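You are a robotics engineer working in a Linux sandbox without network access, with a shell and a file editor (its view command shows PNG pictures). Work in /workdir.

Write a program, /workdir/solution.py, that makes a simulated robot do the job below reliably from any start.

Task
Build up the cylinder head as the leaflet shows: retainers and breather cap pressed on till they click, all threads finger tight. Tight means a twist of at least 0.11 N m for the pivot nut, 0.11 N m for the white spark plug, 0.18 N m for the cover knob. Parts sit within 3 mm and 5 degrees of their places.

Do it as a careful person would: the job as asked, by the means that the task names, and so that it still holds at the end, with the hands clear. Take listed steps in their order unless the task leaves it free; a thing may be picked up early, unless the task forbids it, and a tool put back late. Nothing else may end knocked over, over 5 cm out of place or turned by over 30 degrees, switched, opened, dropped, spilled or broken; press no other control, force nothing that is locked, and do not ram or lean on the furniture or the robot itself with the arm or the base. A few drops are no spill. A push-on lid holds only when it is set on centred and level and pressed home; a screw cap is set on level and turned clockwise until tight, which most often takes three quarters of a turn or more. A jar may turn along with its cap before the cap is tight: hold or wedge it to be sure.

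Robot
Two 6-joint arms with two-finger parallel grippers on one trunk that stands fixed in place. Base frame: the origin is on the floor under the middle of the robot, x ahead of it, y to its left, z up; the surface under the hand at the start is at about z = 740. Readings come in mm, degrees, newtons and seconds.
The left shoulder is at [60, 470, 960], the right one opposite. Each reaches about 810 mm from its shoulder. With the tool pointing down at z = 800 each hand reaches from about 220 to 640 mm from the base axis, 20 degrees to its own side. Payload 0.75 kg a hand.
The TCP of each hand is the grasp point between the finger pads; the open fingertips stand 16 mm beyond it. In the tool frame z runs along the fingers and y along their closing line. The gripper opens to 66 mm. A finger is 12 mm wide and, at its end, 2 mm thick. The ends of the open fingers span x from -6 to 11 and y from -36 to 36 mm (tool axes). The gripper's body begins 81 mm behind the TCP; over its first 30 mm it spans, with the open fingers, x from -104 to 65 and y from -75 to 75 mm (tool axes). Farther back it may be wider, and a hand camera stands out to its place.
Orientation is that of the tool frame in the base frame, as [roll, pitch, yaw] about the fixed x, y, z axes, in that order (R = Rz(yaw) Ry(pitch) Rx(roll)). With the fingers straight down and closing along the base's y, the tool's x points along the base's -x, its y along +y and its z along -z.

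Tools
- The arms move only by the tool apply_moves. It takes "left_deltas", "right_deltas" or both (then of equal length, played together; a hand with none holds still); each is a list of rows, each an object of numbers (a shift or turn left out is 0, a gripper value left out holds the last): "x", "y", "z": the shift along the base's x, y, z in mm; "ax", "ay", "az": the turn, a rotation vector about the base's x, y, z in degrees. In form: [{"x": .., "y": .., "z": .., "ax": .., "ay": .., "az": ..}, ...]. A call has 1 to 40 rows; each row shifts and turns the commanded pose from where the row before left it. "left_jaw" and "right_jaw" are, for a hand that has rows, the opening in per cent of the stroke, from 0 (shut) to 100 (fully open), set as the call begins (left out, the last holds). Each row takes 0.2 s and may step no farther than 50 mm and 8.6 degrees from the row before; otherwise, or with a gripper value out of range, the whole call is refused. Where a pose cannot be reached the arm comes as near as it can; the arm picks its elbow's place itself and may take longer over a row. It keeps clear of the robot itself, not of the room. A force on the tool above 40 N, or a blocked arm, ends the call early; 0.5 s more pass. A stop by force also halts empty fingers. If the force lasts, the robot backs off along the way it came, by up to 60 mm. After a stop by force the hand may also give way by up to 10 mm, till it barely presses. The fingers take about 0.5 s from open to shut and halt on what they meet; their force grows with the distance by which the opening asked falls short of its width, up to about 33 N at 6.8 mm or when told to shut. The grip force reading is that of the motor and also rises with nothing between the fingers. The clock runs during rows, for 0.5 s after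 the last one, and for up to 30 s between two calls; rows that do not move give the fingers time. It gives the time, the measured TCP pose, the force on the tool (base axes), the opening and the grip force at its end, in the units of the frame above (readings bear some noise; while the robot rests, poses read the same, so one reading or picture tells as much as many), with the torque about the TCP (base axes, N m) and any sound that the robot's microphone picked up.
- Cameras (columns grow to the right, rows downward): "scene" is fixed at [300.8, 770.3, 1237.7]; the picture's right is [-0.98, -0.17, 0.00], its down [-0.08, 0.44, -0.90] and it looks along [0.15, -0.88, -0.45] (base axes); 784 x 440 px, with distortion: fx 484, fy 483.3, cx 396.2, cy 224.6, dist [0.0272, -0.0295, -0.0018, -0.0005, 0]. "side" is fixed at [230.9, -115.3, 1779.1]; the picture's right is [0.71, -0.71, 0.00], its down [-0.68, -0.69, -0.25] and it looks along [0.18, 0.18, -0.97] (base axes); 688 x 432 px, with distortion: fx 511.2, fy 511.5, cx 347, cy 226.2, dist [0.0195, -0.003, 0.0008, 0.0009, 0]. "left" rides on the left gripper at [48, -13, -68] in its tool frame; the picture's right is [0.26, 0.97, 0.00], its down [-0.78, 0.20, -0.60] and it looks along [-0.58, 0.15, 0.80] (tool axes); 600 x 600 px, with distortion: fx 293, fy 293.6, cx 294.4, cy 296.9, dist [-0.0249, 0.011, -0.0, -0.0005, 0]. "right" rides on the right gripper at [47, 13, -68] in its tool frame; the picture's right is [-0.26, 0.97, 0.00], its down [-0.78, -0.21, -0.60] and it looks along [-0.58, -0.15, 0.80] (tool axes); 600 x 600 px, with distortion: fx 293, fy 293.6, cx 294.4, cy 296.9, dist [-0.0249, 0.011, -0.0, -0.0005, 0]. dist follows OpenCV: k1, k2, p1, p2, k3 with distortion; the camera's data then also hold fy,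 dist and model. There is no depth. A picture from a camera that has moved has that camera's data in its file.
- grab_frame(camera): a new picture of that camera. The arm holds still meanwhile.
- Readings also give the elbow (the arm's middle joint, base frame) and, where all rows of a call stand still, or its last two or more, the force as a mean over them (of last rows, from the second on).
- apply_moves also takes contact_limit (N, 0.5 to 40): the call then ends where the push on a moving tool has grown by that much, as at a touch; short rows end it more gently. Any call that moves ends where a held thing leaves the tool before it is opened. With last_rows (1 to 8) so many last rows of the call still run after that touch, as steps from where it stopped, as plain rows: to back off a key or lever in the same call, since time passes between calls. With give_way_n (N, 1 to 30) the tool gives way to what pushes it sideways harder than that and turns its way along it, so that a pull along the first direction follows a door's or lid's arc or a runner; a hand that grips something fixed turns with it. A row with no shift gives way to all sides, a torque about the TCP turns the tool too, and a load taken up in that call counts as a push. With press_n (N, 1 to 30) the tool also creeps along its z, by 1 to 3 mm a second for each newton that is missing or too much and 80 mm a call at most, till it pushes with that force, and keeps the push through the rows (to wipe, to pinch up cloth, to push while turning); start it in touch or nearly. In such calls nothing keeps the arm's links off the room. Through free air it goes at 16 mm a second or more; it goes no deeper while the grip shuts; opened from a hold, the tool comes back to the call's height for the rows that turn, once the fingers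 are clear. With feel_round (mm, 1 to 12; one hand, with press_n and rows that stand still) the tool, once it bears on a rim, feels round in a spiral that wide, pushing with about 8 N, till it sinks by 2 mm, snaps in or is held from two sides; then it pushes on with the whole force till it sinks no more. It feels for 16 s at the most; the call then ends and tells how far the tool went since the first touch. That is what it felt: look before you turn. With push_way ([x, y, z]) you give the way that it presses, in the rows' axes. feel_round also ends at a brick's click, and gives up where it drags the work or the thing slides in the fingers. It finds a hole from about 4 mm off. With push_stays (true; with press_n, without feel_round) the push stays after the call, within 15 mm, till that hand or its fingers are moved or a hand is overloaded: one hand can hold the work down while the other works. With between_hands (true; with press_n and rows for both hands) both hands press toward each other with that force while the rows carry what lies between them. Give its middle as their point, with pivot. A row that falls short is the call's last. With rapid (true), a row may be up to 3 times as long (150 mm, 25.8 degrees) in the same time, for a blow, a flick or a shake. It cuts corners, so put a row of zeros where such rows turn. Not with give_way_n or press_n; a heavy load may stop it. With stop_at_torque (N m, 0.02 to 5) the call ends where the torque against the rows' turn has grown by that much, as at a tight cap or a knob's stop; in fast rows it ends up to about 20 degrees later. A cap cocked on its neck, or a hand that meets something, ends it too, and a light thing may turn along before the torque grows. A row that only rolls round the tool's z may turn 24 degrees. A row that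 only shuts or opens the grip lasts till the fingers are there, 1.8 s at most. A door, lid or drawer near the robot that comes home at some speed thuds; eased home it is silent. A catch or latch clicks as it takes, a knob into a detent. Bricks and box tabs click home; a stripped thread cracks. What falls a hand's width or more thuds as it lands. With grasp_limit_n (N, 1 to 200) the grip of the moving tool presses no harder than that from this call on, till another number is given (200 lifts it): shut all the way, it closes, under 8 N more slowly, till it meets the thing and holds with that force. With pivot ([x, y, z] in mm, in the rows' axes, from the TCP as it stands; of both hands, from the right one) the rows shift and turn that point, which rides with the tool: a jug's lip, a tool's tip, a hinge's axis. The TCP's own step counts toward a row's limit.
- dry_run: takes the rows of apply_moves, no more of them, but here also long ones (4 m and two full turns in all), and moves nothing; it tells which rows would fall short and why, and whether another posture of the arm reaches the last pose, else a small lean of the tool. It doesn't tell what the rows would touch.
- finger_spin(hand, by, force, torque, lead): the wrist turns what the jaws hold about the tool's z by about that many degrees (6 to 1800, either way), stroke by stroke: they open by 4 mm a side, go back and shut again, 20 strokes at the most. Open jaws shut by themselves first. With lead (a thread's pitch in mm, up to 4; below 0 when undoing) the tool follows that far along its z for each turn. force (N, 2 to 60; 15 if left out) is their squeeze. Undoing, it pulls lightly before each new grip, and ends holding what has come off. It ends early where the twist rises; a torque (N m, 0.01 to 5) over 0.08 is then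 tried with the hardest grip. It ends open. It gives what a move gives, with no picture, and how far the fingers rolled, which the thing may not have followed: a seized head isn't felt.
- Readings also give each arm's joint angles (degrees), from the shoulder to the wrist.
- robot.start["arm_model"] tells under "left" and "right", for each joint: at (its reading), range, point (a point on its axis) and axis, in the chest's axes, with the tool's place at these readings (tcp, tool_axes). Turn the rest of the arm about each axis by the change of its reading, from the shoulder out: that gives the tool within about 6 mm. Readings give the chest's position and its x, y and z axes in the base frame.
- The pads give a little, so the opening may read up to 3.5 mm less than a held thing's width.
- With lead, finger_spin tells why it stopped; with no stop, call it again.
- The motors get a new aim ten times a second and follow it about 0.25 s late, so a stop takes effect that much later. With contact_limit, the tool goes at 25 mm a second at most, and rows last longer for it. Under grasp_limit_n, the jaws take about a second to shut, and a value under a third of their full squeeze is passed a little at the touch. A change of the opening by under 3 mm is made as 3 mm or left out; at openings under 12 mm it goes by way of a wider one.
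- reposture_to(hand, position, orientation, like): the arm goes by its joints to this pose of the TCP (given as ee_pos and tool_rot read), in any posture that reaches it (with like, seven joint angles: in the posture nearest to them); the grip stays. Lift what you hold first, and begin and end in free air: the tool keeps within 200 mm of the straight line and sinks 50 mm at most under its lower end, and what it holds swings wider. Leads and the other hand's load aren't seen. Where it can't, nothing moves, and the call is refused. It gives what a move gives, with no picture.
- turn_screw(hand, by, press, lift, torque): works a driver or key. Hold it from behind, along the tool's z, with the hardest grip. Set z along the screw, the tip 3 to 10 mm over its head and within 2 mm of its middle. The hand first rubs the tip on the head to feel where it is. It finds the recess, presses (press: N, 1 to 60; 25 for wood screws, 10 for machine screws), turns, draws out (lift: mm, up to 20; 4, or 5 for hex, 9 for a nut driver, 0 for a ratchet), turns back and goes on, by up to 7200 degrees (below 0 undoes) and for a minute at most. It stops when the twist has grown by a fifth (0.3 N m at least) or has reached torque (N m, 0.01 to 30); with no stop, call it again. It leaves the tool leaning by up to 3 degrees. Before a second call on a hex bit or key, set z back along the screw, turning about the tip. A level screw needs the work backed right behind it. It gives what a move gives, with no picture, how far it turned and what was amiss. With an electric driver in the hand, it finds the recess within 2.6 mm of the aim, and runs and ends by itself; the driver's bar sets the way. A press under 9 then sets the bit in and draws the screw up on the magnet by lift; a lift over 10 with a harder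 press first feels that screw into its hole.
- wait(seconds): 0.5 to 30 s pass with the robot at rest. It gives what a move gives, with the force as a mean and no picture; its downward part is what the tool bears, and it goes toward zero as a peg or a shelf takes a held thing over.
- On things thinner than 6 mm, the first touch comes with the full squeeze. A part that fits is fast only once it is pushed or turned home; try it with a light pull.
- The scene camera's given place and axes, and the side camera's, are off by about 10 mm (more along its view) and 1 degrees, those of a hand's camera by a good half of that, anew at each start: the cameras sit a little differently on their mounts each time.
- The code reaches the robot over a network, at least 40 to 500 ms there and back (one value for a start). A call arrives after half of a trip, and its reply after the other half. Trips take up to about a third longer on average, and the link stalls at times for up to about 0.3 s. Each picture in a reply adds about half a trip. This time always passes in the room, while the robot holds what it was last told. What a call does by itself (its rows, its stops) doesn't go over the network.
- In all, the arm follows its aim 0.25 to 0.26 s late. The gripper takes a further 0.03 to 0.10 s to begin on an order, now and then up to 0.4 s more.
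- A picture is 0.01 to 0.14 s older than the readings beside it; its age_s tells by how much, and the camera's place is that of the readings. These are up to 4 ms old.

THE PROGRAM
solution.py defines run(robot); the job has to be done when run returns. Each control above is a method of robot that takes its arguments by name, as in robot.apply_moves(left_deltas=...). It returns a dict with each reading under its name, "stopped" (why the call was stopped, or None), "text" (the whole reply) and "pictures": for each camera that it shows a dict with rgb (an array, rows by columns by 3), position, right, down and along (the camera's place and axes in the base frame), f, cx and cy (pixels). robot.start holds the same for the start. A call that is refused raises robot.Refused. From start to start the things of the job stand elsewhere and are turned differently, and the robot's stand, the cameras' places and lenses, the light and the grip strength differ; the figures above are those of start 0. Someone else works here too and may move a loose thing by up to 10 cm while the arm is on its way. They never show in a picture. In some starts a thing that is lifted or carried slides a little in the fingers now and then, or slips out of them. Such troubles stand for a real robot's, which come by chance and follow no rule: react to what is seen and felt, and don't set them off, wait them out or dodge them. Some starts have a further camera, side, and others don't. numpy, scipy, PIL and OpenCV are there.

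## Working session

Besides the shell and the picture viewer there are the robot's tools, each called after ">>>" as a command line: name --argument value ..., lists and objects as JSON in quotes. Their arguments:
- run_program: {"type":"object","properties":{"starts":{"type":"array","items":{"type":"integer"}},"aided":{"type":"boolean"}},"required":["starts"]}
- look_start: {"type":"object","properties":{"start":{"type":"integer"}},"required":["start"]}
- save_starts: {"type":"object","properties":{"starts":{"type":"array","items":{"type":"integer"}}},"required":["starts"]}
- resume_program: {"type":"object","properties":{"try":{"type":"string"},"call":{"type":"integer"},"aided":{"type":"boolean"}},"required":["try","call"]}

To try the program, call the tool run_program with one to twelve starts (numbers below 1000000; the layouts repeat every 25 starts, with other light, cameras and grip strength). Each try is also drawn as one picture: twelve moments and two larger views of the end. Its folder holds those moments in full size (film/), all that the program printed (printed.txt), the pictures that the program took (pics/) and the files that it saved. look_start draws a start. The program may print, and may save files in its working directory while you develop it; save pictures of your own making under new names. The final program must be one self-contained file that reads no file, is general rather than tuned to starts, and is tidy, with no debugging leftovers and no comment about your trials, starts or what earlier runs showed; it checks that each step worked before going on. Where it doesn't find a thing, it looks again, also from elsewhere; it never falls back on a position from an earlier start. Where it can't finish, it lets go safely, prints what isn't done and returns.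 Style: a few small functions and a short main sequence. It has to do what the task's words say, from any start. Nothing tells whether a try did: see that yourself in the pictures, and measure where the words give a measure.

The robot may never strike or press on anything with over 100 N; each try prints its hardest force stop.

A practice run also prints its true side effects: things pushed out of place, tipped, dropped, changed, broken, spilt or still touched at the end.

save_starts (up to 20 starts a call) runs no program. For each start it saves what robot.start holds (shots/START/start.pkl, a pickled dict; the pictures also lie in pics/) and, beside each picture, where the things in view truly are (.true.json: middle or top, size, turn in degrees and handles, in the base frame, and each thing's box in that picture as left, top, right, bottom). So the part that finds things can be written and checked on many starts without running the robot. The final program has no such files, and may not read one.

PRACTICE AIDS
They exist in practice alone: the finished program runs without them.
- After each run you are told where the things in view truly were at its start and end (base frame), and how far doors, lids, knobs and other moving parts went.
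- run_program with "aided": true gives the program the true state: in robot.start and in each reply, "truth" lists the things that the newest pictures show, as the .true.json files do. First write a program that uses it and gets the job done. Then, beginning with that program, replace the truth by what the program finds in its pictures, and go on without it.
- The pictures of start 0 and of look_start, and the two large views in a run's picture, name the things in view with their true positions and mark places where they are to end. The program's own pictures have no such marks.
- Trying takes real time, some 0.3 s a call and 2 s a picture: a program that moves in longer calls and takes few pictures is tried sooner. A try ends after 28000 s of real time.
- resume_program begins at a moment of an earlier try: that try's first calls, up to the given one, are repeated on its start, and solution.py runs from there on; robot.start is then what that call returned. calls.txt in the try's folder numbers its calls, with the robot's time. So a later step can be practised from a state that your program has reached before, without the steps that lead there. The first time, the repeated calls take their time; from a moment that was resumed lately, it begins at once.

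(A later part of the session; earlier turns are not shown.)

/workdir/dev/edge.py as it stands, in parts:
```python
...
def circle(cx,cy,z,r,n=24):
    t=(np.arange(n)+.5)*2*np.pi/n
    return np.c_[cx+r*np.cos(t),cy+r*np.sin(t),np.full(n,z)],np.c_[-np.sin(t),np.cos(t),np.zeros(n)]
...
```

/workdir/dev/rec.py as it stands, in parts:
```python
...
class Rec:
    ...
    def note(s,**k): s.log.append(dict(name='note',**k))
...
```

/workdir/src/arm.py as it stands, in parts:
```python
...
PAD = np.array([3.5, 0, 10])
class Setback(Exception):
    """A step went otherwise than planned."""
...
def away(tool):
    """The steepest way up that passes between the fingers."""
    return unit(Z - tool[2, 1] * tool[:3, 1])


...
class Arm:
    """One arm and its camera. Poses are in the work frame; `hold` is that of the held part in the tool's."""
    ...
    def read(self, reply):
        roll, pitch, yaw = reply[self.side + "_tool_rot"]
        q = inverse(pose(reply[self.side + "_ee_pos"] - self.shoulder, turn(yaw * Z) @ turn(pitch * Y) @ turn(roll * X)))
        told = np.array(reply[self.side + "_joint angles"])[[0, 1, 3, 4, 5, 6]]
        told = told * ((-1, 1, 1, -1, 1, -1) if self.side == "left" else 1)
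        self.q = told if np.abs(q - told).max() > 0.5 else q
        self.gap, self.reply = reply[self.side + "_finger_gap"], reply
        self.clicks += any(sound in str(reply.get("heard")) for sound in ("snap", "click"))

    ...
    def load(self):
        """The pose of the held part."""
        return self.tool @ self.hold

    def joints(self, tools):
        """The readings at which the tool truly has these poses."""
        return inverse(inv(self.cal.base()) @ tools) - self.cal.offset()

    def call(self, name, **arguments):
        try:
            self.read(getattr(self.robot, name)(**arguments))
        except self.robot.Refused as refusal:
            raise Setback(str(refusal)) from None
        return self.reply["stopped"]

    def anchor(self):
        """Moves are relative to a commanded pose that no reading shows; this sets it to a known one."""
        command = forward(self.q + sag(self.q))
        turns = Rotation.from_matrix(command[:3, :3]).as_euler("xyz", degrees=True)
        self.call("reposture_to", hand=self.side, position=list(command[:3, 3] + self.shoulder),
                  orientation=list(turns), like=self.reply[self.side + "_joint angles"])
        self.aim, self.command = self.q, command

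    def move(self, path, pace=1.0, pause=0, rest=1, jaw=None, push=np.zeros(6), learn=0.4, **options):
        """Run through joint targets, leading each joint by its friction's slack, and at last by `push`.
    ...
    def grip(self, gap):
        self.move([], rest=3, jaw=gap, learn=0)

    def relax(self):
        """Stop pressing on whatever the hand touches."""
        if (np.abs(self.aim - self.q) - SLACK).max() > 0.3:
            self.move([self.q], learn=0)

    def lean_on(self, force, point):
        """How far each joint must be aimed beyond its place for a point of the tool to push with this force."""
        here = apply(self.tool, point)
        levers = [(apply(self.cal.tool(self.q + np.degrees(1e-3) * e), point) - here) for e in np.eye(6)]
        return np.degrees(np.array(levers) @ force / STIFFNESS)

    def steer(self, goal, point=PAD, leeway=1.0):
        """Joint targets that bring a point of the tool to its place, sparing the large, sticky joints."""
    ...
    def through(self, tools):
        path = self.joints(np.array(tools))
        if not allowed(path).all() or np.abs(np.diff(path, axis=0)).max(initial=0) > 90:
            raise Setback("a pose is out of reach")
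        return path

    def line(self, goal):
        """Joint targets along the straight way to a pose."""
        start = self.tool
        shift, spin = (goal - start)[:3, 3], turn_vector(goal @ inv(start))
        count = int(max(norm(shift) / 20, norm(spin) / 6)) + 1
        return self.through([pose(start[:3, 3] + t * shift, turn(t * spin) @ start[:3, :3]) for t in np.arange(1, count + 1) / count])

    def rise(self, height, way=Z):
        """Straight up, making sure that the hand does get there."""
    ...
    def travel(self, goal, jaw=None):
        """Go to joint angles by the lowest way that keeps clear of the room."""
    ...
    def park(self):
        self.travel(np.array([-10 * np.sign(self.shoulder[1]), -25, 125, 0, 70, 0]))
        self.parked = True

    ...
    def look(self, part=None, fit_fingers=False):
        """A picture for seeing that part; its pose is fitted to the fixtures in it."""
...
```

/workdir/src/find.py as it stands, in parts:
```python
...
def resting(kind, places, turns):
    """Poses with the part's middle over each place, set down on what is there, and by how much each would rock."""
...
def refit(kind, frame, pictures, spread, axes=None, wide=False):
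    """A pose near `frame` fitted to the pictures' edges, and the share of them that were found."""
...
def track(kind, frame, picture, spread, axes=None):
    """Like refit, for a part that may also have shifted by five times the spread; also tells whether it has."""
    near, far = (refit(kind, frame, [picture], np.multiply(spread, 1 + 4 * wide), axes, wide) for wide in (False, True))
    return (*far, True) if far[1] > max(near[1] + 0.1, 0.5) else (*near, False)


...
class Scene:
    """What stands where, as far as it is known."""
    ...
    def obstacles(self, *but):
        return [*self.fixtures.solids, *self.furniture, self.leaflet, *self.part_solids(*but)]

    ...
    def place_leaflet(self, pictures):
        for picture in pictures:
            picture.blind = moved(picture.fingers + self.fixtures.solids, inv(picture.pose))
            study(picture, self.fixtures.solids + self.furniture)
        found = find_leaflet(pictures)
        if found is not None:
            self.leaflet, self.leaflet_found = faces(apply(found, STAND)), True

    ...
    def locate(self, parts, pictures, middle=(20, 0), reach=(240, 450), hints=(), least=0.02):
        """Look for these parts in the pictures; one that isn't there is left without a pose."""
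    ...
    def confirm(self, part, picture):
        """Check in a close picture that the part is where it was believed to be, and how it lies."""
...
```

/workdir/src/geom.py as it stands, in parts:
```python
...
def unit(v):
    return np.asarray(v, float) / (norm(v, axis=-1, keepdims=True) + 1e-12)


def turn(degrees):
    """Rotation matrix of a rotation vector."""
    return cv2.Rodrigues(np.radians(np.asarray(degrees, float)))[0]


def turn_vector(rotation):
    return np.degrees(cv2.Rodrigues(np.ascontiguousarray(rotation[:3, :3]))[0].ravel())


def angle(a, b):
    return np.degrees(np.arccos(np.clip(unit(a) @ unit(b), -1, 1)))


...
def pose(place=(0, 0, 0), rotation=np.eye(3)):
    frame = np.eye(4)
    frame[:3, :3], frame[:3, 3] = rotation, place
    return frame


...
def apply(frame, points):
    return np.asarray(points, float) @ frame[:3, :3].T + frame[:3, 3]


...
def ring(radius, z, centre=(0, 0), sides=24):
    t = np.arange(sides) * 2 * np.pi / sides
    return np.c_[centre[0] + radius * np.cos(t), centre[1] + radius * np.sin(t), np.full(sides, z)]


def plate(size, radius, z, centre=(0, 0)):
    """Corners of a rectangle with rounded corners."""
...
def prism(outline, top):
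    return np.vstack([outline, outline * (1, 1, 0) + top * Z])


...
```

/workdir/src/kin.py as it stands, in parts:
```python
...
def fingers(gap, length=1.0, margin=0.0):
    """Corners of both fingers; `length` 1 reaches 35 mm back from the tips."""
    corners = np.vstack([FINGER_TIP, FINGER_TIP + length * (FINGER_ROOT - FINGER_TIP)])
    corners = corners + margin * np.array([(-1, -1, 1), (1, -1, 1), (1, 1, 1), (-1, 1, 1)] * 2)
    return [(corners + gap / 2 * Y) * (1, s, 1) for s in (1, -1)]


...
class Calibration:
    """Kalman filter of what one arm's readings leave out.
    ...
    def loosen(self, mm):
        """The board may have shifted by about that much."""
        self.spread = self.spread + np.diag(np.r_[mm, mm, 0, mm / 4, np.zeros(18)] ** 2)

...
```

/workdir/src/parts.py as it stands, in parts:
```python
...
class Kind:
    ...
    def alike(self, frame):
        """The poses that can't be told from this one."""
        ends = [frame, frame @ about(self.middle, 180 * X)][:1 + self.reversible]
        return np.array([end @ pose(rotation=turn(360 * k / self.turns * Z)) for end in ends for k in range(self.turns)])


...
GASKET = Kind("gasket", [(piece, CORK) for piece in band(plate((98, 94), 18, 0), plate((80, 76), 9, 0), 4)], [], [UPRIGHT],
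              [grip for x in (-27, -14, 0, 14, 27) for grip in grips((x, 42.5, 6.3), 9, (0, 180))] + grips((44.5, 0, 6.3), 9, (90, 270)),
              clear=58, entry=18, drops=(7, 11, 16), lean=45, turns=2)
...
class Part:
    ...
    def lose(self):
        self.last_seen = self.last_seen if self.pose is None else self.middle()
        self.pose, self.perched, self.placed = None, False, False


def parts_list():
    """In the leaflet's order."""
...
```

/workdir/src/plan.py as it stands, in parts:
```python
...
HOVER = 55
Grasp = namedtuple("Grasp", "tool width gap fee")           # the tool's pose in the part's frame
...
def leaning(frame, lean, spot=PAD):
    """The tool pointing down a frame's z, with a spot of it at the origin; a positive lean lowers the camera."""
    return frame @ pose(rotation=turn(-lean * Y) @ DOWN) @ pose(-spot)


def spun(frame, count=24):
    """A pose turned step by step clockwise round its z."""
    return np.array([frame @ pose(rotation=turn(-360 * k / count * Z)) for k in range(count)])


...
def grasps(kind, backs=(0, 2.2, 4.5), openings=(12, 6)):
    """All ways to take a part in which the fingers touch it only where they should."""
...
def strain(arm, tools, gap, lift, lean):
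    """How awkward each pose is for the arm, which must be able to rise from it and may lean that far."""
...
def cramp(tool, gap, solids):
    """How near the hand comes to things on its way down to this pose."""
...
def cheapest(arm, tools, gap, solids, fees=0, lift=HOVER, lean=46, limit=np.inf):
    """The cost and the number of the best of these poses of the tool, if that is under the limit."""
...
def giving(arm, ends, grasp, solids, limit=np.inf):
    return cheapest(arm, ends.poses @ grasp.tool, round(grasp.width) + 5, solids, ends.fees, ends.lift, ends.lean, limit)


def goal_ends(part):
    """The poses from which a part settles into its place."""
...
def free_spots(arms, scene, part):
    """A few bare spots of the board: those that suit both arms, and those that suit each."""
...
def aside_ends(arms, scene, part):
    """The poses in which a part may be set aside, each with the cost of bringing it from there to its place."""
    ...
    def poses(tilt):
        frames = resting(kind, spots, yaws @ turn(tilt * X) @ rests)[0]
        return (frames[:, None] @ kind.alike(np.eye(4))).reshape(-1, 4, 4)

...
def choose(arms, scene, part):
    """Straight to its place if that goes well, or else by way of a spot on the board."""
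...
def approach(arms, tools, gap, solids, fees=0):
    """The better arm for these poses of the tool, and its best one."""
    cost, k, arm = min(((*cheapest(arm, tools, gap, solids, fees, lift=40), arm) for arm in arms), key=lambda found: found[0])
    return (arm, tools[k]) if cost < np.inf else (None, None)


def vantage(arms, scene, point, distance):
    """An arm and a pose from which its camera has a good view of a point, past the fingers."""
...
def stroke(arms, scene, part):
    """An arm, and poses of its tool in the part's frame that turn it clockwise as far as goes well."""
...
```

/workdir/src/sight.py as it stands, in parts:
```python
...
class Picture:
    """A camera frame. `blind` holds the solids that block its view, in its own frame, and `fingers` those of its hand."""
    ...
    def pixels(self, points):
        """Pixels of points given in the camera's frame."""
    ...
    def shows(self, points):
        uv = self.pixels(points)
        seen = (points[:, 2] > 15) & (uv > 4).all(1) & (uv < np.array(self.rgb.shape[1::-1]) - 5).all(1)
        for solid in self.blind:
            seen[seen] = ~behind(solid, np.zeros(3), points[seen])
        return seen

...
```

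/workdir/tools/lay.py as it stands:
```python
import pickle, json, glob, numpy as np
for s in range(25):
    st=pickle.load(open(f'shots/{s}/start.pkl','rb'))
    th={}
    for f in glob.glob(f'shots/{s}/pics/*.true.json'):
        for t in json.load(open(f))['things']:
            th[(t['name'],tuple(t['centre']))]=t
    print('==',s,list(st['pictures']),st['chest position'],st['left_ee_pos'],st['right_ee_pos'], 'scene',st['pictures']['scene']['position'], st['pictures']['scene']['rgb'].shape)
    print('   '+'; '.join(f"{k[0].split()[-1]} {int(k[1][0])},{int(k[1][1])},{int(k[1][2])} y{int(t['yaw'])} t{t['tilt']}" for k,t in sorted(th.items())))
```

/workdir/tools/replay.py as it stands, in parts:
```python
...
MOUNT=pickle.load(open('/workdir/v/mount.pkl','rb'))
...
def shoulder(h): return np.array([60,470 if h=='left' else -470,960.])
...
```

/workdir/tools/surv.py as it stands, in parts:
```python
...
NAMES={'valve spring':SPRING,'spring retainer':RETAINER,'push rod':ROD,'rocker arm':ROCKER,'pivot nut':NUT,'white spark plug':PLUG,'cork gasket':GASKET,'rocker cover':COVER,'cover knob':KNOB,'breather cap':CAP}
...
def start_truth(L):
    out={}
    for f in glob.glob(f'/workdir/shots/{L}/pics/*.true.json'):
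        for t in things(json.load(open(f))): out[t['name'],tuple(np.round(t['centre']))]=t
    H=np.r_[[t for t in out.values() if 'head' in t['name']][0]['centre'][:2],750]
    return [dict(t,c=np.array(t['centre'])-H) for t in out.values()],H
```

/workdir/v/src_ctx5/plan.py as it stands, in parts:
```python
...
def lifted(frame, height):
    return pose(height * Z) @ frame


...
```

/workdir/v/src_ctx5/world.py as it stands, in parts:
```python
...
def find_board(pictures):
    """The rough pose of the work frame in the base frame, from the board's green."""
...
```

```bash
cd /workdir; cat > src/job.py <<'E'
from plan import *

# ---------------------------------------------------------------- the job

SURVEY = [(x, side * y, 0) for side in (1, -1) for x, y in ((-100, 90), (-100, 290), (110, 290), (125, 110))] + [(135, 0, 0)]
PECKS = np.vstack([np.zeros((2, 3)), ring(1.2, 0, sides=4)[[0, 2, 1, 3]], ring(2.2, 0, sides=4)[[0, 2, 1, 3]]])
FINGER_EDGE = np.array([8.4, 0, 15])


class Team:
    """Both arms, of which one works while the other is parked, and what they know of the scene."""

    def __init__(self, robot):
        self.arms = [Arm(robot, side) for side in ("left", "right")]
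        self.robot, self.active, self.scene = robot, self.arms[0], None
        self.chance = np.random.default_rng(0)

    def set_out(self):
        pictures = self.robot.start["pictures"]
        for attempt in range(3):
            work = find_board([Picture(data) for data in pictures.values()])
            if work is not None:
                deck = prism(plate((500, 1500), 0, -250, (-110, 0)), -120) + self.active.shoulder * (1, 0, 1)
                self.scene = Scene(apply(inv(work), deck))
                for arm in self.arms:
                    arm.set_out(work, self.scene)
                return
            for arm in self.arms:
                arm.call("apply_moves", **{arm.side + "_deltas": [{"y": 30 * np.sign(arm.shoulder[1]), "z": 20}] * 2})
            pictures = {name: self.robot.grab_frame(camera=name)["pictures"][name] for name in pictures}
        raise Setback("the board is not to be seen")

    def use(self, arm):
        for other in self.arms:
            if other is not arm and not other.parked:
                other.park()
        if arm.parked:
            arm.cal.loosen(2)
        arm.parked, self.active = False, arm
        return arm

    def vary(self, amount):
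        """Give the arms other preferences, so that a new attempt goes another way."""
        for arm in self.arms:
            arm.whim = amount * self.chance.normal(size=6) / 60

    def view(self, points, distance=270):
        stations = [vantage(self.arms, self.scene, np.array(point, float), distance) for point in points]
        pictures = []
        for arm, tool in sorted(stations, key=lambda station: station[0] is not self.active):
            if arm:
                self.use(arm).travel(arm.joints(tool), jaw=STROKE)
                pictures.append(arm.look(fit_fingers=True))
        return [picture for picture in pictures if picture.share is None or picture.share > 0.5]


def survey(team):
    pictures = team.view(SURVEY)
    team.scene.place_leaflet(pictures)
    team.scene.locate([part for part in team.scene.parts if not part.perched], pictures)
    note("survey", team)  # dev


def search(team, part):
    """Look round where the part was last seen, and then everywhere."""
    if part.last_seen is not None:
        middle = part.last_seen * (1, 1, 0)
        pictures = team.view(middle + ring(60, 0, sides=3), 220)
        team.scene.locate([other for other in team.scene.parts if other.pose is None], pictures, middle[:2], (150, 150), least=0.1)
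        note("search", team, part)  # dev
    if part.pose is None:
        part.last_seen = None
        survey(team)
    if part.pose is None:
        raise Setback("the " + part.kind.name + " is not to be seen")


def close_in(team, part):
    """Bring a hand over the part, see it from close by, and settle how to take it."""
    for visit in range(4):
        plan = choose(team.arms, team.scene, part)
        note("plan", part, plan)  # dev
        arm, tool = plan.arm, plan.start @ plan.grasp.tool
        hover = lifted(tool, HOVER, away(tool))
        way = inv(arm.tool) @ hover
        if visit and arm is team.active and norm(way[:3, 3]) < 20 and norm(turn_vector(way)) < 25:
            return plan
        wide = cramp(hover, round(STROKE), team.scene.obstacles()) < 1.5
        team.use(arm).travel(arm.joints(hover), jaw=STROKE if wide else plan.grasp.gap)
        if not team.scene.confirm(part, arm.look(part)):
            raise Setback("the " + part.kind.name + " is not where it was")
        note("confirm", part)  # dev
    raise Setback("it is unclear how the " + part.kind.name + " lies")


def gauge(arm):
    """Look at how the held part sits in the fingers; gives the share of its edges that were found."""
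    picture = arm.look(arm.held)
    frame, share, slid = track(arm.held.kind, arm.tool @ arm.grasp, picture, (1.2, 0.25, 1.2, 0.8, 2.5, 1.5), arm.tool @ pose(PAD))
    arm.hold = inv(arm.tool) @ frame
    arm.grasp = arm.hold if slid else arm.grasp
    note("gauge", arm, share, slid)  # dev
    return share


def take(part, plan):
    arm, grasp, part.pose = plan.arm, plan.grasp, plan.start
    tool, height = part.pose @ grasp.tool, 18
    arm.move(arm.line(lifted(tool, height, away(tool))), jaw=grasp.gap)
    for _ in range(5):
        part.pose, share = refit(part.kind, part.pose, [arm.look(part)], (1.5, 1.5, 0.5, 1, 1, 3))
        tool = part.pose @ grasp.tool
        miss = apply(lifted(tool, height, away(tool)) - arm.tool, PAD)
        note("near", part, share, miss)  # dev
        if share < 0.3:
            raise Setback("the " + part.kind.name + " is not under the hand")
        if not height and norm(miss[:2]) < 1.6 and abs(miss[2]) < 1.3:
            break
        height *= norm(miss[:2]) > (grasp.gap - grasp.width) / 4
        arm.move([arm.steer(lifted(tool, height, away(tool)))])
    arm.grip(0)
    if abs(arm.gap + 1 - grasp.width) > 3.5:
        raise Setback("the fingers did not close on the " + part.kind.name)
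    arm.grasp = arm.hold = pose((inv(arm.tool) @ tool)[:3, 3] * (1, 0, 1)) @ inv(grasp.tool)
    arm.held, clearance = part, max(40, part.kind.clear) if part.perched else 40
    part.perched = False
    arm.rise(clearance)
    if gauge(arm) < 0.35:
        raise Setback("the " + part.kind.name + " does not show in the fingers")


def best_end(arm, ends):
    """Where to let the part go, as it now sits in the fingers."""
    _, k = giving(arm, ends, Grasp(inv(arm.hold), arm.gap, 0, 0), arm.scene.obstacles(arm.held))
    if k is None:
        raise Setback("the " + arm.held.kind.name + " can't be put there as it is held")
    return ends.poses[k]


def align(arm, target, within):
    """Steer the held part to a pose under the camera's eye."""
    for _ in range(6):
        miss = target @ inv(arm.load)
        shift = (target - arm.load)[:3, 3]
        if norm(shift[:2]) < within and abs(shift[2]) < 2 and angle(miss[:3, 2], Z) < 1.5:
            return
        arm.move([arm.steer(target @ inv(arm.hold), arm.hold[:3, 3], 2)])
        gauge(arm)


def lower(arm, target, force):
    """Go down with the held part and push a little; gives how far it stays short."""
    tool, tip = pose((target - arm.load)[:3, 3]) @ arm.tool, arm.hold[:3, 3]
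    path = [arm.steer(tool, tip, 2)] if (arm.load - target)[2, 3] < 14 else arm.line(tool)
    arm.move(path, pace=0.3, push=arm.lean_on(-force * Z, tip), learn=0)
    gauge(arm)
    return (arm.load - target)[2, 3]


def let_go(arm, opening):
    arm.relax()
    arm.held.pose = arm.load
    arm.grip(max(arm.gap + opening, 13))
    arm.held = None
    arm.rise(45, away(arm.tool))


def set_aside(arm, ends):
    part, end = arm.held, best_end(arm, ends)
    arm.travel(arm.joints(lifted(end, 45) @ inv(arm.hold)))
    gauge(arm)
    align(arm, lifted(end, 8), 4)
    lower(arm, end, 1)
    let_go(arm, 14)
    note("aside", part)  # dev


def insert(arm, ends):
    """Lower the held part into its place; where it catches, lift it and try a little to one side."""
    kind, end = arm.held.kind, best_end(arm, ends)
    seat = pose(arm.held.goal[:3, 3], end[:3, :3])
    arm.travel(arm.joints(lifted(seat, kind.clear + 22) @ inv(arm.hold)))
    gauge(arm)
    if kind.clear > kind.entry:
        align(arm, lifted(seat, kind.clear), 1.5)
    entry = lifted(seat, max(kind.entry, (end - seat)[2, 3] + 4))
    for offset in PECKS:
        align(arm, pose(offset) @ entry, 0.7)
        probed = (entry - end)[2, 3] < 16 or lower(arm, pose(offset - 12 * Z) @ entry, 0) < 4.5
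        if probed and (lower(arm, pose(offset) @ end, 3) < 1.9 if kind.drops == (0,) else lower(arm, end, 0) < 4):
            return lifted(seat, kind.loose)
        note("caught", arm)  # dev
        arm.rise((entry - arm.load)[2, 3] + 4)
        gauge(arm)
    raise Setback("the " + kind.name + " does not go in")


def inspect(arm, part, expected):
    """Check from above that a part that was let go sits where it should."""
    frame, share, _ = track(part.kind, expected, arm.look(part), (0.6, 0.6, 1.5, 1, 1, 2))
    miss = frame @ inv(expected)
    part.pose, part.perched = frame, True
    part.placed = share > 0.3 and np.abs(frame - expected)[:3, 3].max() < 2.8 and norm(turn_vector(miss)[:2 + (part.kind.turns < 3)]) < 4.5
    note("inspect", part, share)  # dev
    if share <= 0.3:
        part.lose()
    if not part.placed:
        raise Setback("the " + part.kind.name + " does not sit right")
    if part.kind.turns > 2:
        part.pose = expected


def carry(team, part):
    plan = close_in(team, part)
    take(part, plan)
    if plan.ends.final:
        seat = insert(plan.arm, plan.ends)
        let_go(plan.arm, 6)
        inspect(plan.arm, part, seat)
    else:
        set_aside(plan.arm, plan.ends)


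def guide(arm, tool, point, within):
    """Steer a point of the empty hand to its place under the camera's eye."""
    for _ in range(5):
        arm.look()
        miss = apply(tool - arm.tool, point)
        if norm(miss[:2]) < within and abs(miss[2]) < 1.5:
            return
        arm.move([arm.steer(tool, point, 1.5)])


def press(team, part):
    """Push on the middle of the part with the fingers' edge, harder and harder till it clicks."""
    height, gap = part.kind.click
    tools = np.vstack([leaning(spun(lifted(part.pose, height)), lean, FINGER_EDGE) for lean in (9, 16, 24, 32)])
    arm, tool = approach(team.arms, tools, round(gap), team.scene.obstacles(part))
    if arm is None:
        raise Setback("no hand can press the " + part.kind.name)
    team.use(arm).travel(arm.joints(lifted(tool, 40)), jaw=gap)
    guide(arm, lifted(tool, 4), FINGER_EDGE, 0.8)
    arm.move([arm.steer(tool, FINGER_EDGE)], push=arm.lean_on(-2 * Z, FINGER_EDGE), learn=0)
    touch, clicks = arm.q, arm.clicks
    for force in (12, 17, 22, 27, 33):
        arm.move([touch], pace=0.3, push=arm.lean_on(-force * Z, FINGER_EDGE), learn=0)
        note("press", arm, force)  # dev
        part.done = arm.clicks > clicks
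        if part.done:
            part.pose = pose(part.goal[:3, 3], part.pose[:3, :3])
            break
    arm.relax()
    arm.rise(40)
    if not part.done:
        raise Setback("the " + part.kind.name + " does not click")


def twist(arm, tools, torque):
    """One stroke with the fingers shut; tells whether the torque stopped it."""
    try:
        arm.move(arm.through(tools), jaw=0, pause=3, rest=0, learn=0, stop_at_torque=torque)
    except Setback as stop:
        note("stop", arm, stop)  # dev
        if "torque" not in str(stop):
            raise
        return True
    note("twist", arm)  # dev
    return False


def tighten(team, part):
    """Turn the part down its thread, stroke by stroke, till it is seated and the torque rises."""
    (pitch, _, width), kind = part.kind.thread, part.kind
    arm, tools = stroke(team.arms, team.scene, part)
    gap, step = 1.16 * width + 7, pitch * (len(tools) - 1) / 24
    note("stroke", arm, part, tools)  # dev
    team.use(arm).travel(arm.joints(lifted(part.pose @ tools[0], 40)), jaw=gap)
    guide(arm, lifted(part.pose @ tools[0], 16), PAD, 2)
    for count in range(int((kind.loose + 4) / step)):
        if count % round(1.4 / step) == 0:
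            arm.cal.loosen(0.3)
            guide(arm, part.pose @ tools[0], PAD, 1.5)
        part.pose = lifted(part.pose, -min(step, (part.pose - part.goal)[2, 3]))
        stopped = twist(arm, part.pose @ tools[1:], 0.25)
        back = [tool for tool in part.pose @ tools[::-1] if not stopped or (arm.joints(tool) - arm.q)[5] < 0]
        arm.move(arm.through(back or [part.pose @ tools[0]]), jaw=gap, pause=3, learn=0.2)
        if stopped:
            break
    arm.rise(40)
    note("tight", arm, part)  # dev
    part.done = True


def recover(team):
    """Get the working hand free, and set down what it still holds."""
    arm = team.active
    for _ in range(3):
        with suppress(Setback):
            arm.relax()
            if arm.held:
                arm.grip(0)
            if arm.held and arm.gap > 3:
                arm.rise(arm.held.kind.clear if arm.load[2, 3] < arm.held.goal[2, 3] + arm.held.kind.clear else 10)
                arm.held.pose = arm.load
                set_aside(arm, aside_ends([arm], team.scene, arm.held))
            elif arm.held:
                arm.held.pose = arm.load
                arm.held.lose()
                arm.held = None
            if cramp(arm.tool, round(arm.gap), team.scene.obstacles()) > 1:
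                arm.grip(arm.gap + 8 * (arm.reply[arm.side + "_gripper_force"] > 5))
                arm.rise(45, away(arm.tool))
            arm.anchor()
            return arm.cal.loosen(3)


def install(team, part):
    """Go on with one part, from whatever state it is in, till it is done."""
    setbacks = 0
    for _ in range(20):
        try:
            if part.pose is None:
                search(team, part)
            elif not part.placed:
                carry(team, part)
            elif part.kind.click:
                press(team, part)
            elif part.kind.thread:
                tighten(team, part)
            else:
                part.done = True
        except Setback as setback:
            print(f"{part.kind.name}: {setback}")
            note("setback", team, part, setback)  # dev
            setbacks += 1
            recover(team)
            team.vary(setbacks > 1)
        if part.done or setbacks > 8:
            break
    team.vary(0)
    return part.done


def run(robot):
    team = Team(robot)
    try:
        team.set_out()
        survey(team)
        for part in team.scene.parts:
            if not install(team, part):
                break
        team.active.park()
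    except Setback as setback:
        print(setback)
    left = [part.kind.name for part in (team.scene.parts if team.scene else parts_list()) if not part.done]
    print("Not done: " + ", ".join(left) if left else "The head is built up.")
E
cat > tools/p1.py <<'E'
"""offline planning over layouts with found poses"""
import sys; sys.path[:0]=['/workdir/tools']
from surv import *
from job import *
KINDS={k.name:k for k in NAMES.values()}
FOUND={**pickle.load(open('/workdir/v/foundA.pkl','rb')),**pickle.load(open('/workdir/v/foundB.pkl','rb'))}
def team_for(L):
    T,H=start_truth(L);work=pose(H);S=Scene(apply(inv(work),prism(plate((500,1500),0,-250,(-110,0)),-120)+(60,0,960)));S.leaflet=FOUND[L][1]
    for name,f,sc,ok,t in FOUND[L][0]:
        p=next(p for p in S.parts if p.kind.name==name and p.pose is None);p.pose=f
    arms=[]
    for s in('left','right'):
        a=Arm.__new__(Arm);a.side=s;a.shoulder=shoulder(s);a.mount=MOUNT[s];a.scene=S;a.cal=Calibration(pose(-a.shoulder)@work,a.mount);a.q=np.array([-10*np.sign(a.shoulder[1]),-25,125,0,70,0]);a.whim=np.zeros(6);a.held=None;arms.append(a)
    return arms,S,H
def lean_of(g): return round(np.degrees(np.arctan2(-g.tool[2,0],-g.tool[2,2])))
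if __name__=='__main__':
  for L in map(int,sys.argv[1:]):
    arms,S,H=team_for(L);o=[];t0=time.time()
    for part in S.parts:
        k=part.kind;w=k.name.split()[-1][:3]+':'
        try:
            for n in range(4):
                plan=choose(arms,S,part);c,j=giving(plan.arm,plan.ends,plan.grasp,S.obstacles(part));end=plan.ends.poses[j]
                w+=f"{plan.arm.side[0]}{plan.cost:.0f}/{lean_of(plan.grasp)}"+('' if plan.ends.final else f"({end[0,3]:.0f},{end[1,3]:.0f},{angle(end[:3,2],Z):.0f})>")
                if plan.ends.final:
                    if k is GASKET: w+=f"d{end[2,3]-98:.0f}"
                    break
                rest=min(k.rests,key=lambda r:norm(r[2]-end[2,:3]) if k.turns<3 else min(abs(r[2,2]-e[2,2]) for e in k.alike(end)));best=None
                up=end[2,:3];want=rest[2] if k.turns<3 else (np.sign(up[2])*Z if abs(rest[2,2])>.9 else unit(up*(1,1,0)))
                fix=turn(unit(np.cross(want,up))*angle(want,up));part.pose=resting(k,apply(end,k.middle)[None,:2],(end[:3,:3]@fix)[None])[0][0];part.perched=False
            part.pose=lifted(part.goal,k.loose);part.perched=True
            if k.thread: a,T=stroke(arms,S,part);w+=f" s{a.side[0]}{15*(len(T)-1)}/{angle(T[0][:3,2],-Z):.0f}"
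            if k.click:
                tools=np.vstack([leaning(spun(lifted(part.pose,k.click[0])),lean,FINGER_EDGE) for lean in (9,16,24,32)]);a,t=approach(arms,tools,round(k.click[1]),S.obstacles(part));w+=f" p{angle(t[:3,2],-Z):.0f}" if a else ' NOPRESS'
        except Setback as e: w+=' !!'+str(e)
        part.pose=part.goal;part.perched=True;o.append(w)
    print(L,H[:2],' '.join(o),f'{time.time()-t0:.0f}s',flush=True)
E
OMP_NUM_THREADS=1 timeout 500 python3 tools/p1.py 3 0
```

```text
3 [405. 100.] spr:l5/0 spr:l5/0 ret:l6/0 p9 ret:l6/9 p9 rod:l4/0 rod:l4/0 arm:l7/9 arm:l9/27 nut:l4/0 sl240/0 nut:l4/0 sl240/0 plu: !!no hand can take the spark plug gas:l22/18d11 cov: !!no hand can take the rocker cover kno:r36/108(-7,-343,82)>r16/54 sl240/0 cap: !!no hand can take the breather cap 29s
0 [505.   0.] spr:l7/18 spr:r7/18 ret:l8/18 p24 ret: !!no hand can take the spring retainer rod:l13/36 rod:l18/45 arm:l33/0(-82,232,0)>l15/36 arm: !!no hand can take the rocker arm nut:l10/27 sl60/24 nut:l13/36 sr60/24 plu:r43/108(-164,-41,95)>l21/-72 sr120/24 gas:r22/18d11 cov: !!no hand can take the rocker cover kno:r15/-54 sr60/36 cap:r40/99(-65,-290,90)>r19/54 NOPRESS 25s
```

```bash
cd /workdir; cat > tools/p2.py <<'E'
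import sys; sys.path[:0]=['/workdir/tools']
from p1 import *
for a in sys.argv[1:]:
    L,n=map(int,a.split(':'));arms,S,H=team_for(L)
    for p in S.parts[:n]: p.pose=p.goal
    part=S.parts[n];k=part.kind;print('==',a,k.name,part.middle(),part.pose[:3,2],part.pose[:3,0],'spots',[tuple(s.round()) for s in free_spots(arms,S,part)].__repr__().replace('np.float64',''))
    for what,P,lift,lean in(('take',k.alike(part.pose),HOVER,46),('give',goal_ends(part).poses,goal_ends(part).lift,k.lean)):
      for arm in arms:
        rows={}
        for g in grasps(k):
            T=P@g.tool;c=strain(arm,T,g.gap,lift,lean)
            if c.min()<np.inf:
                b,j=cheapest(arm,T,g.gap if what=='take' else round(g.width)+5,S.obstacles(part),lift=lift,lean=lean)
                rows[lean_of(g)]=min(rows.get(lean_of(g),(np.inf,np.inf)),(round(b+g.fee,0),round(c.min(),0)))
        print(' ',what,arm.side,' '.join(f'{l}:{b:.0f}({c:.0f})' for l,(b,c) in sorted(rows.items())))
E
OMP_NUM_THREADS=1 timeout 500 python3 tools/p2.py 3:10 3:12 3:14 0:3 0:7 0:12; python3 tools/lay.py 2>/dev/null | head -30 | cut -c1-200
```

```text
== 3:10 spark plug [ 137.5  -104.07   -0.73] [-0.08 -1.   -0.01] [ 0.99 -0.08 -0.1 ] spots [((-145.0), (-52.0)), ((-145.0), (7.0)), ((-145.0), (67.0)), ((-129.0), (127.0)), ((69.0), (290.0)), ((-7.0), (156.0)), ((39.0), (-305.0)), ((-99.0), (171.0))]
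  take left 
  take right 63:inf(8)
  give left -90:22(20) -81:18(16) -72:15(13) -63:12(11) -54:10(8) -45:8(7) -36:7(6) -27:6(5) -18:4(3) -9:2(2) 0:1(1) 9:2(1) 18:2(2) 27:4(3) 36:6(5) 45:8(7) 54:11(9) 63:14(12) 72:16(15) 81:19(18) 90:23(22) 99:inf(26)
  give right -90:23(21) -81:19(18) -72:16(14) -63:13(12) -54:11(9) -45:9(8) -36:8(8) -27:8(7) -18:8(8) 18:5(4) 27:3(3) 36:5(4) 45:8(7) 54:10(9) 63:13(12) 72:16(15) 81:20(19) 90:24(23) 99:31(27)
== 3:12 rocker cover [ -67.51 -286.7    33.07] [-0.  0.  1.] [-0.01  1.   -0.  ] spots [((-99.0), (186.0)), ((-53.0), (216.0)), ((-99.0), (246.0)), ((-22.0), (171.0)), ((8.0), (290.0)), ((-53.0), (275.0))]
  take left 
  take right -45:7(7) -36:6(6) -27:5(5) -18:3(3) -9:2(2) 0:2(1) 9:2(2) 18:3(3) 27:5(4) 36:7(6) 45:9(9)
  give left -36:8(7) -27:7(6) -18:5(5) -9:3(3) 0:2(2) 9:2(2) 18:3(2) 27:4(3) 36:6(5)
  give right 
== 3:14 breather cap [148.93 -36.21  -2.28] [-1.    0.04  0.02] [ 0.02 -0.    1.  ] spots [((-145.0), (-97.0)), ((-129.0), (-37.0)), ((-145.0), (-156.0)), ((-129.0), (22.0)), ((69.0), (275.0)), ((8.0), (141.0)), ((-7.0), (-305.0)), ((-53.0), (-275.0))]
  take left -72:inf(3) -63:inf(4) -54:inf(5) 63:inf(6) 72:inf(5)
  take right 
  give left -99:29(24) -90:24(20) -81:21(17) -72:17(14) -63:15(11) -54:12(9) -45:10(7) -36:9(7) -27:8(6) -18:6(4) -9:4(3) 0:3(1) 9:3(1) 18:3(2) 27:4(3) 36:6(4) 45:8(7) 54:12(9) 63:15(12) 72:17(15) 81:22(18) 90:26(22) 99:30(25)
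  give right -99:86(26) -90:43(22) -81:39(18) -72:33(15) -63:18(12) -54:30(10) -45:33(9) -36:38(10) 36:59(5) 45:37(6) 54:35(9) 63:35(12) 72:20(15) 81:42(19) 90:46(23) 99:60(28)
== 0:3 spring retainer [116.84 161.84   4.19] [0.02 0.   1.  ] [-1.   -0.03  0.02] spots [((-129.0), (7.0)), ((-145.0), (-52.0)), ((-129.0), (67.0)), ((-129.0), (127.0)), ((-99.0), (216.0)), ((-68.0), (261.0)), ((-160.0), (-156.0)), ((8.0), (-290.0))]
  take left -36:inf(8) -27:inf(7) 27:inf(3) 36:inf(5) 45:inf(8)
  take right 
  give left -36:9(8) -27:9(8) 27:5(3) 36:6(4)
  give right -36:9(8) -27:8(7) -18:7(6) 18:4(2) 27:4(3) 36:6(4)
== 0:7 rocker arm [-15.91 111.98   6.23] [-0. -0.  1.] [-0.97 -0.23 -0.  ] spots [((-145.0), (7.0)), ((-145.0), (-52.0)), ((-145.0), (67.0)), ((-129.0), (127.0)), ((-84.0), (231.0)), ((-114.0), (186.0)), ((24.0), (-305.0)), ((85.0), (-320.0))]
  take left -36:inf(7) -27:inf(6) -18:inf(5) -9:inf(3) 0:inf(2) 9:inf(2) 18:inf(3) 27:inf(4) 36:inf(6) 45:inf(8)
  take right 
  give left 
  give right -36:9(8) -27:11(9) 36:6(5)
== 0:12 rocker cover [ -91.14 -324.13   32.21] [0.01 0.01 1.  ] [ 0.94  0.33 -0.01] spots [((-99.0), (186.0)), ((-53.0), (216.0)), ((-99.0), (246.0)), ((-22.0), (171.0)), ((-53.0), (275.0)), ((8.0), (290.0))]
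  take left 
  take right -45:7(6) -36:6(6) -27:5(5) -18:3(3) -9:1(1) 0:1(1) 9:1(1) 18:3(3)
  give left 
  give right 
== 0 ['scene', 'right', 'left', 'side'] [0.0, 0.2, 960.2] [322.9, 145.0, 1035.8] [261.0, -125.4, 1097.4] scene [ 300.8  770.3 1237.7] (440, 784, 3)
   cap 625,-234,759 y-119 t90; gasket 430,-165,760 y-90 t0; knob 545,-220,759 y-65 t81; head 505,0,824 y-90 t0; nut 336,242,757 y-148 t0; nut 433,325,757 y11 t0; rod 585,150,797 y-90 t0; rod 585,200,7
== 1 ['scene', 'right', 'left', 'side'] [0.0, 0.0, 960.0] [280.9, 67.3, 1043.7] [354.7, -321.0, 1103.8] scene [ 348.3  709.2 1118.8] (440, 784, 3)
   cap 454,-262,759 y-102 t90; gasket 380,-315,760 y-90 t0; knob 581,-227,755 y-4 t71; head 455,-150,824 y-90 t0; nut 360,220,750 y-87 t43; nut 416,175,757 y-73 t0; rod 535,0,797 y-90 t0; rod 535,50,7
== 2 ['scene', 'right', 'left', 'side'] [-0.0, -0.1, 959.9] [348.2, 55.7, 998.3] [356.2, -268.8, 1045.8] scene [ 300.3  664.6 1076.1] (440, 784, 3)
   cap 580,-147,759 y-73 t89; gasket 380,-365,760 y-90 t0; knob 590,-274,755 y-8 t71; head 455,-200,824 y-90 t0; nut 328,151,757 y143 t0; nut 362,159,757 y-85 t0; rod 535,-50,797 y-90 t0; rod 535,0,79
== 3 ['scene', 'right', 'left', 'side'] [0.0, -0.0, 960.0] [281.9, 215.3, 1129.7] [347.4, -52.4, 998.3] scene [ 194.5 1265.4 1241.1] (440, 784, 3)
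   cap 553,64,749 y-2 t90; gasket 330,-65,760 y-90 t0; knob 536,-147,753 y-127 t90; head 405,100,824 y-90 t0; nut 375,358,757 y21 t0; nut 462,412,757 y70 t0; rod 485,250,797 y-90 t0; rod 485,300,797 y
== 4 ['scene', 'right', 'left', 'side'] [-0.1, 0.0, 960.0] [351.0, 33.2, 997.1] [336.2, -248.7, 1042.2] scene [ 723.6  950.6 1279. ] (440, 784, 3)
   cap 507,-287,760 y-57 t90; gasket 430,-315,760 y-90 t0; knob 612,-217,762 y-36 t105; head 505,-150,824 y-90 t0; nut 384,175,757 y-26 t0; nut 451,100,757 y-114 t0; rod 585,0,797 y-90 t0; rod 585,50,
== 5 ['scene', 'right', 'left', 'side'] [-0.0, -0.2, 959.9] [352.4, 20.0, 998.4] [298.0, -190.6, 1099.2] scene [-9.0000e-01  9.1300e+02  1.3323e+03] (440, 784, 3)
   cap 499,-318,759 y45 t90; gasket 380,-315,760 y-90 t0; knob 570,-155,753 y123 t90; head 455,-150,824 y-90 t0; nut 403,156,757 y140 t0; nut 418,123,757 y-176 t0; rod 535,0,797 y-90 t0; rod 535,50,79
== 6 ['scene', 'right', 'left', 'side'] [0.0, 0.1, 960.1] [288.6, 9.6, 1030.2] [417.4, -320.9, 1020.9] scene [ 119.6  578.1 1253.8] (440, 784, 3)
   cap 612,-194,749 y111 t90; gasket 380,-315,760 y-90 t0; knob 577,-362,753 y-145 t90; head 455,-150,824 y-90 t0; nut 347,173,757 y26 t0; nut 444,152,757 y34 t0; rod 535,0,797 y-90 t0; rod 535,50,797
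== 7 ['scene', 'right', 'left', 'side'] [0.1, -0.0, 959.9] [281.6, 66.1, 1072.5] [362.6, -206.0, 1000.3] scene [ 344.2  716.7 1296.6] (440, 784, 3)
   cap 603,-240,749 y-64 t90; gasket 380,-265,760 y-90 t0; knob 628,-143,749 y-146 t81; head 455,-100,824 y-90 t0; nut 356,198,757 y-72 t0; nut 370,257,757 y8 t0; rod 535,50,797 y-90 t0; rod 535,100,7
== 8 ['scene', 'right', 'left', 'side'] [-0.0, -0.2, 960.1] [323.6, 141.8, 999.8] [331.2, -121.1, 1032.5] scene [ 174.2  729.2 1275.3] (440, 784, 3)
   cap 603,-134,749 y155 t90; gasket 380,-215,760 y-90 t0; knob 569,-275,753 y166 t90; head 455,-50,824 y-90 t0; nut 333,296,757 y54 t0; nut 362,189,757 y89 t0; rod 535,100,797 y-90 t0; rod 535,150,79
== 9 ['scene', 'right', 'left', 'side'] [-0.2, -0.0, 960.1] [334.4, 707.0, 1041.5] [269.0, -105.5, 1074.4] scene [-384.4 -448.3 1288.2] (440, 784, 3)
   cap 562,-150,759 y58 t90; gasket 380,-215,760 y-90 t0; knob 603,-208,749 y18 t80; head 455,-50,824 y-90 t0; nut 321,290,757 y126 t0; nut 536,211,757 y-52 t0; rod 535,100,797 y-90 t0; rod 535,150,79
== 10 ['scene', 'right', 'left', 'side'] [0.1, 0.1, 960.0] [277.1, 84.9, 1073.9] [323.9, -141.6, 1000.2] scene [-201.6  542.5 1262.6] (440, 784, 3)
   cap 457,-184,759 y-96 t90; gasket 380,-215,760 y-90 t0; knob 635,-28,749 y-165 t81; head 455,-50,824 y-90 t0; nut 303,291,757 y-61 t0; nut 345,240,757 y163 t0; rod 535,100,797 y-90 t0; rod 535,150,
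== 11 ['scene', 'right', 'left', 'side'] [-0.1, 0.0, 960.1] [350.2, 38.5, 997.1] [329.3, -317.5, 1079.6] scene [-150.8  487.6 1235.2] (440, 784, 3)
   cap 426,-408,759 y-53 t90; gasket 330,-365,760 y-90 t0; knob 550,-351,749 y15 t80; head 405,-200,824 y-90 t0; nut 362,66,757 y84 t0; nut 387,147,757 y45 t0; rod 485,-50,797 y-90 t0; rod 485,0,797 y
== 12 ['scene', 'right', 'left', 'side'] [-0.0, 0.0, 960.1] [286.1, 42.1, 1061.7] [367.1, -336.5, 1083.8] scene [ 246.2 1006.1 1298.4] (440, 784, 3)
   cap 576,-292,759 y36 t90; gasket 380,-315,760 y-90 t0; knob 632,-127,749 y154 t81; head 455,-150,824 y-90 t0; nut 304,153,757 y-18 t0; nut 488,124,757 y-161 t0; rod 535,0,797 y-90 t0; rod 535,50,79
== 13 ['scene', 'right', 'left', 'side'] [-0.1, -0.2, 960.1] [300.4, 188.6, 1118.0] [341.3, -83.8, 998.0] scene [  50.7  834.1 1219.5] (440, 784, 3)
   cap 480,-165,759 y167 t90; gasket 380,-115,760 y-90 t0; knob 620,83,749 y-6 t80; head 455,50,824 y-90 t0; nut 353,367,757 y-179 t0; nut 419,441,747 y-144 t180; rod 535,200,797 y-90 t0; rod 535,250,
== 14 ['scene', 'right', 'left', 'side'] [-0.0, 0.0, 960.1] [350.1, 40.8, 997.3] [329.0, -258.2, 1078.5] scene [ 441.5  668.9 1252.8] (440, 784, 3)
   cap 501,-323,759 y-171 t90; gasket 380,-315,760 y-90 t0; knob 569,-306,759 y-152 t81; head 455,-150,824 y-90 t0; nut 296,121,757 y34 t0; nut 427,183,757 y-85 t0; rod 535,0,797 y-90 t0; rod 535,50,7
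```

```bash
cd /workdir; cat > tools/g1.py <<'E'
import sys; sys.path[:0]=['/workdir/tools']
from surv import *
from arm import *
C=[]
for L in range(25):
    try: st=pickle.load(open(f'shots/{L}/start.pkl','rb'))
    except Exception as e: continue
    for cam,d in st['pictures'].items():
        for s in('left','right'):
            if cam==s: continue
            r,p_,y=st[s+'_tool_rot'];T=pose(st[s+'_ee_pos'],turn(y*Z)@turn(p_*Y)@turn(r*X));p=Picture(d)
            P=apply(inv(p.pose)@T,np.array([[70,0,-70],[-100,0,-100],[0,0,0],[0,0,-130]]))
            if p.shows(P).all(): C.append((P[0,2]/p.focal[0],L,cam,s,p,T))
C.sort(key=lambda c:c[0]);ims=[]
for sc,L,cam,s,p,T in C[:12]:
    c=apply(inv(p.pose)@T,[-15,0,-70]);uv=p.pixels(c);k=200/(135*p.focal[0]/c[2]);M=np.array([[k,0,200-uv[0]*k],[0,k,200-uv[1]*k]])
    im=cv2.warpAffine(p.rgb[:,:,::-1].copy(),M,(400,400),flags=cv2.INTER_CUBIC);im=np.uint8(255*(im/255.)**.5)
    cv2.putText(im,f'{L} {cam} {s} {sc:.2f}',(3,14),0,.5,(0,0,255));u=p.pixels(apply(inv(p.pose)@T,MOUNT[s][:3,3]))@M[:,:2].T+M[:,2];cv2.circle(im,tuple(int(a) for a in u),3,(0,0,255),1);ims.append(im)
cv2.imwrite('v/b.png',np.vstack([np.hstack(ims[k:k+4]) for k in range(0,12,4)]))
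E
python3 tools/g1.py
```

```text
(no output)
```

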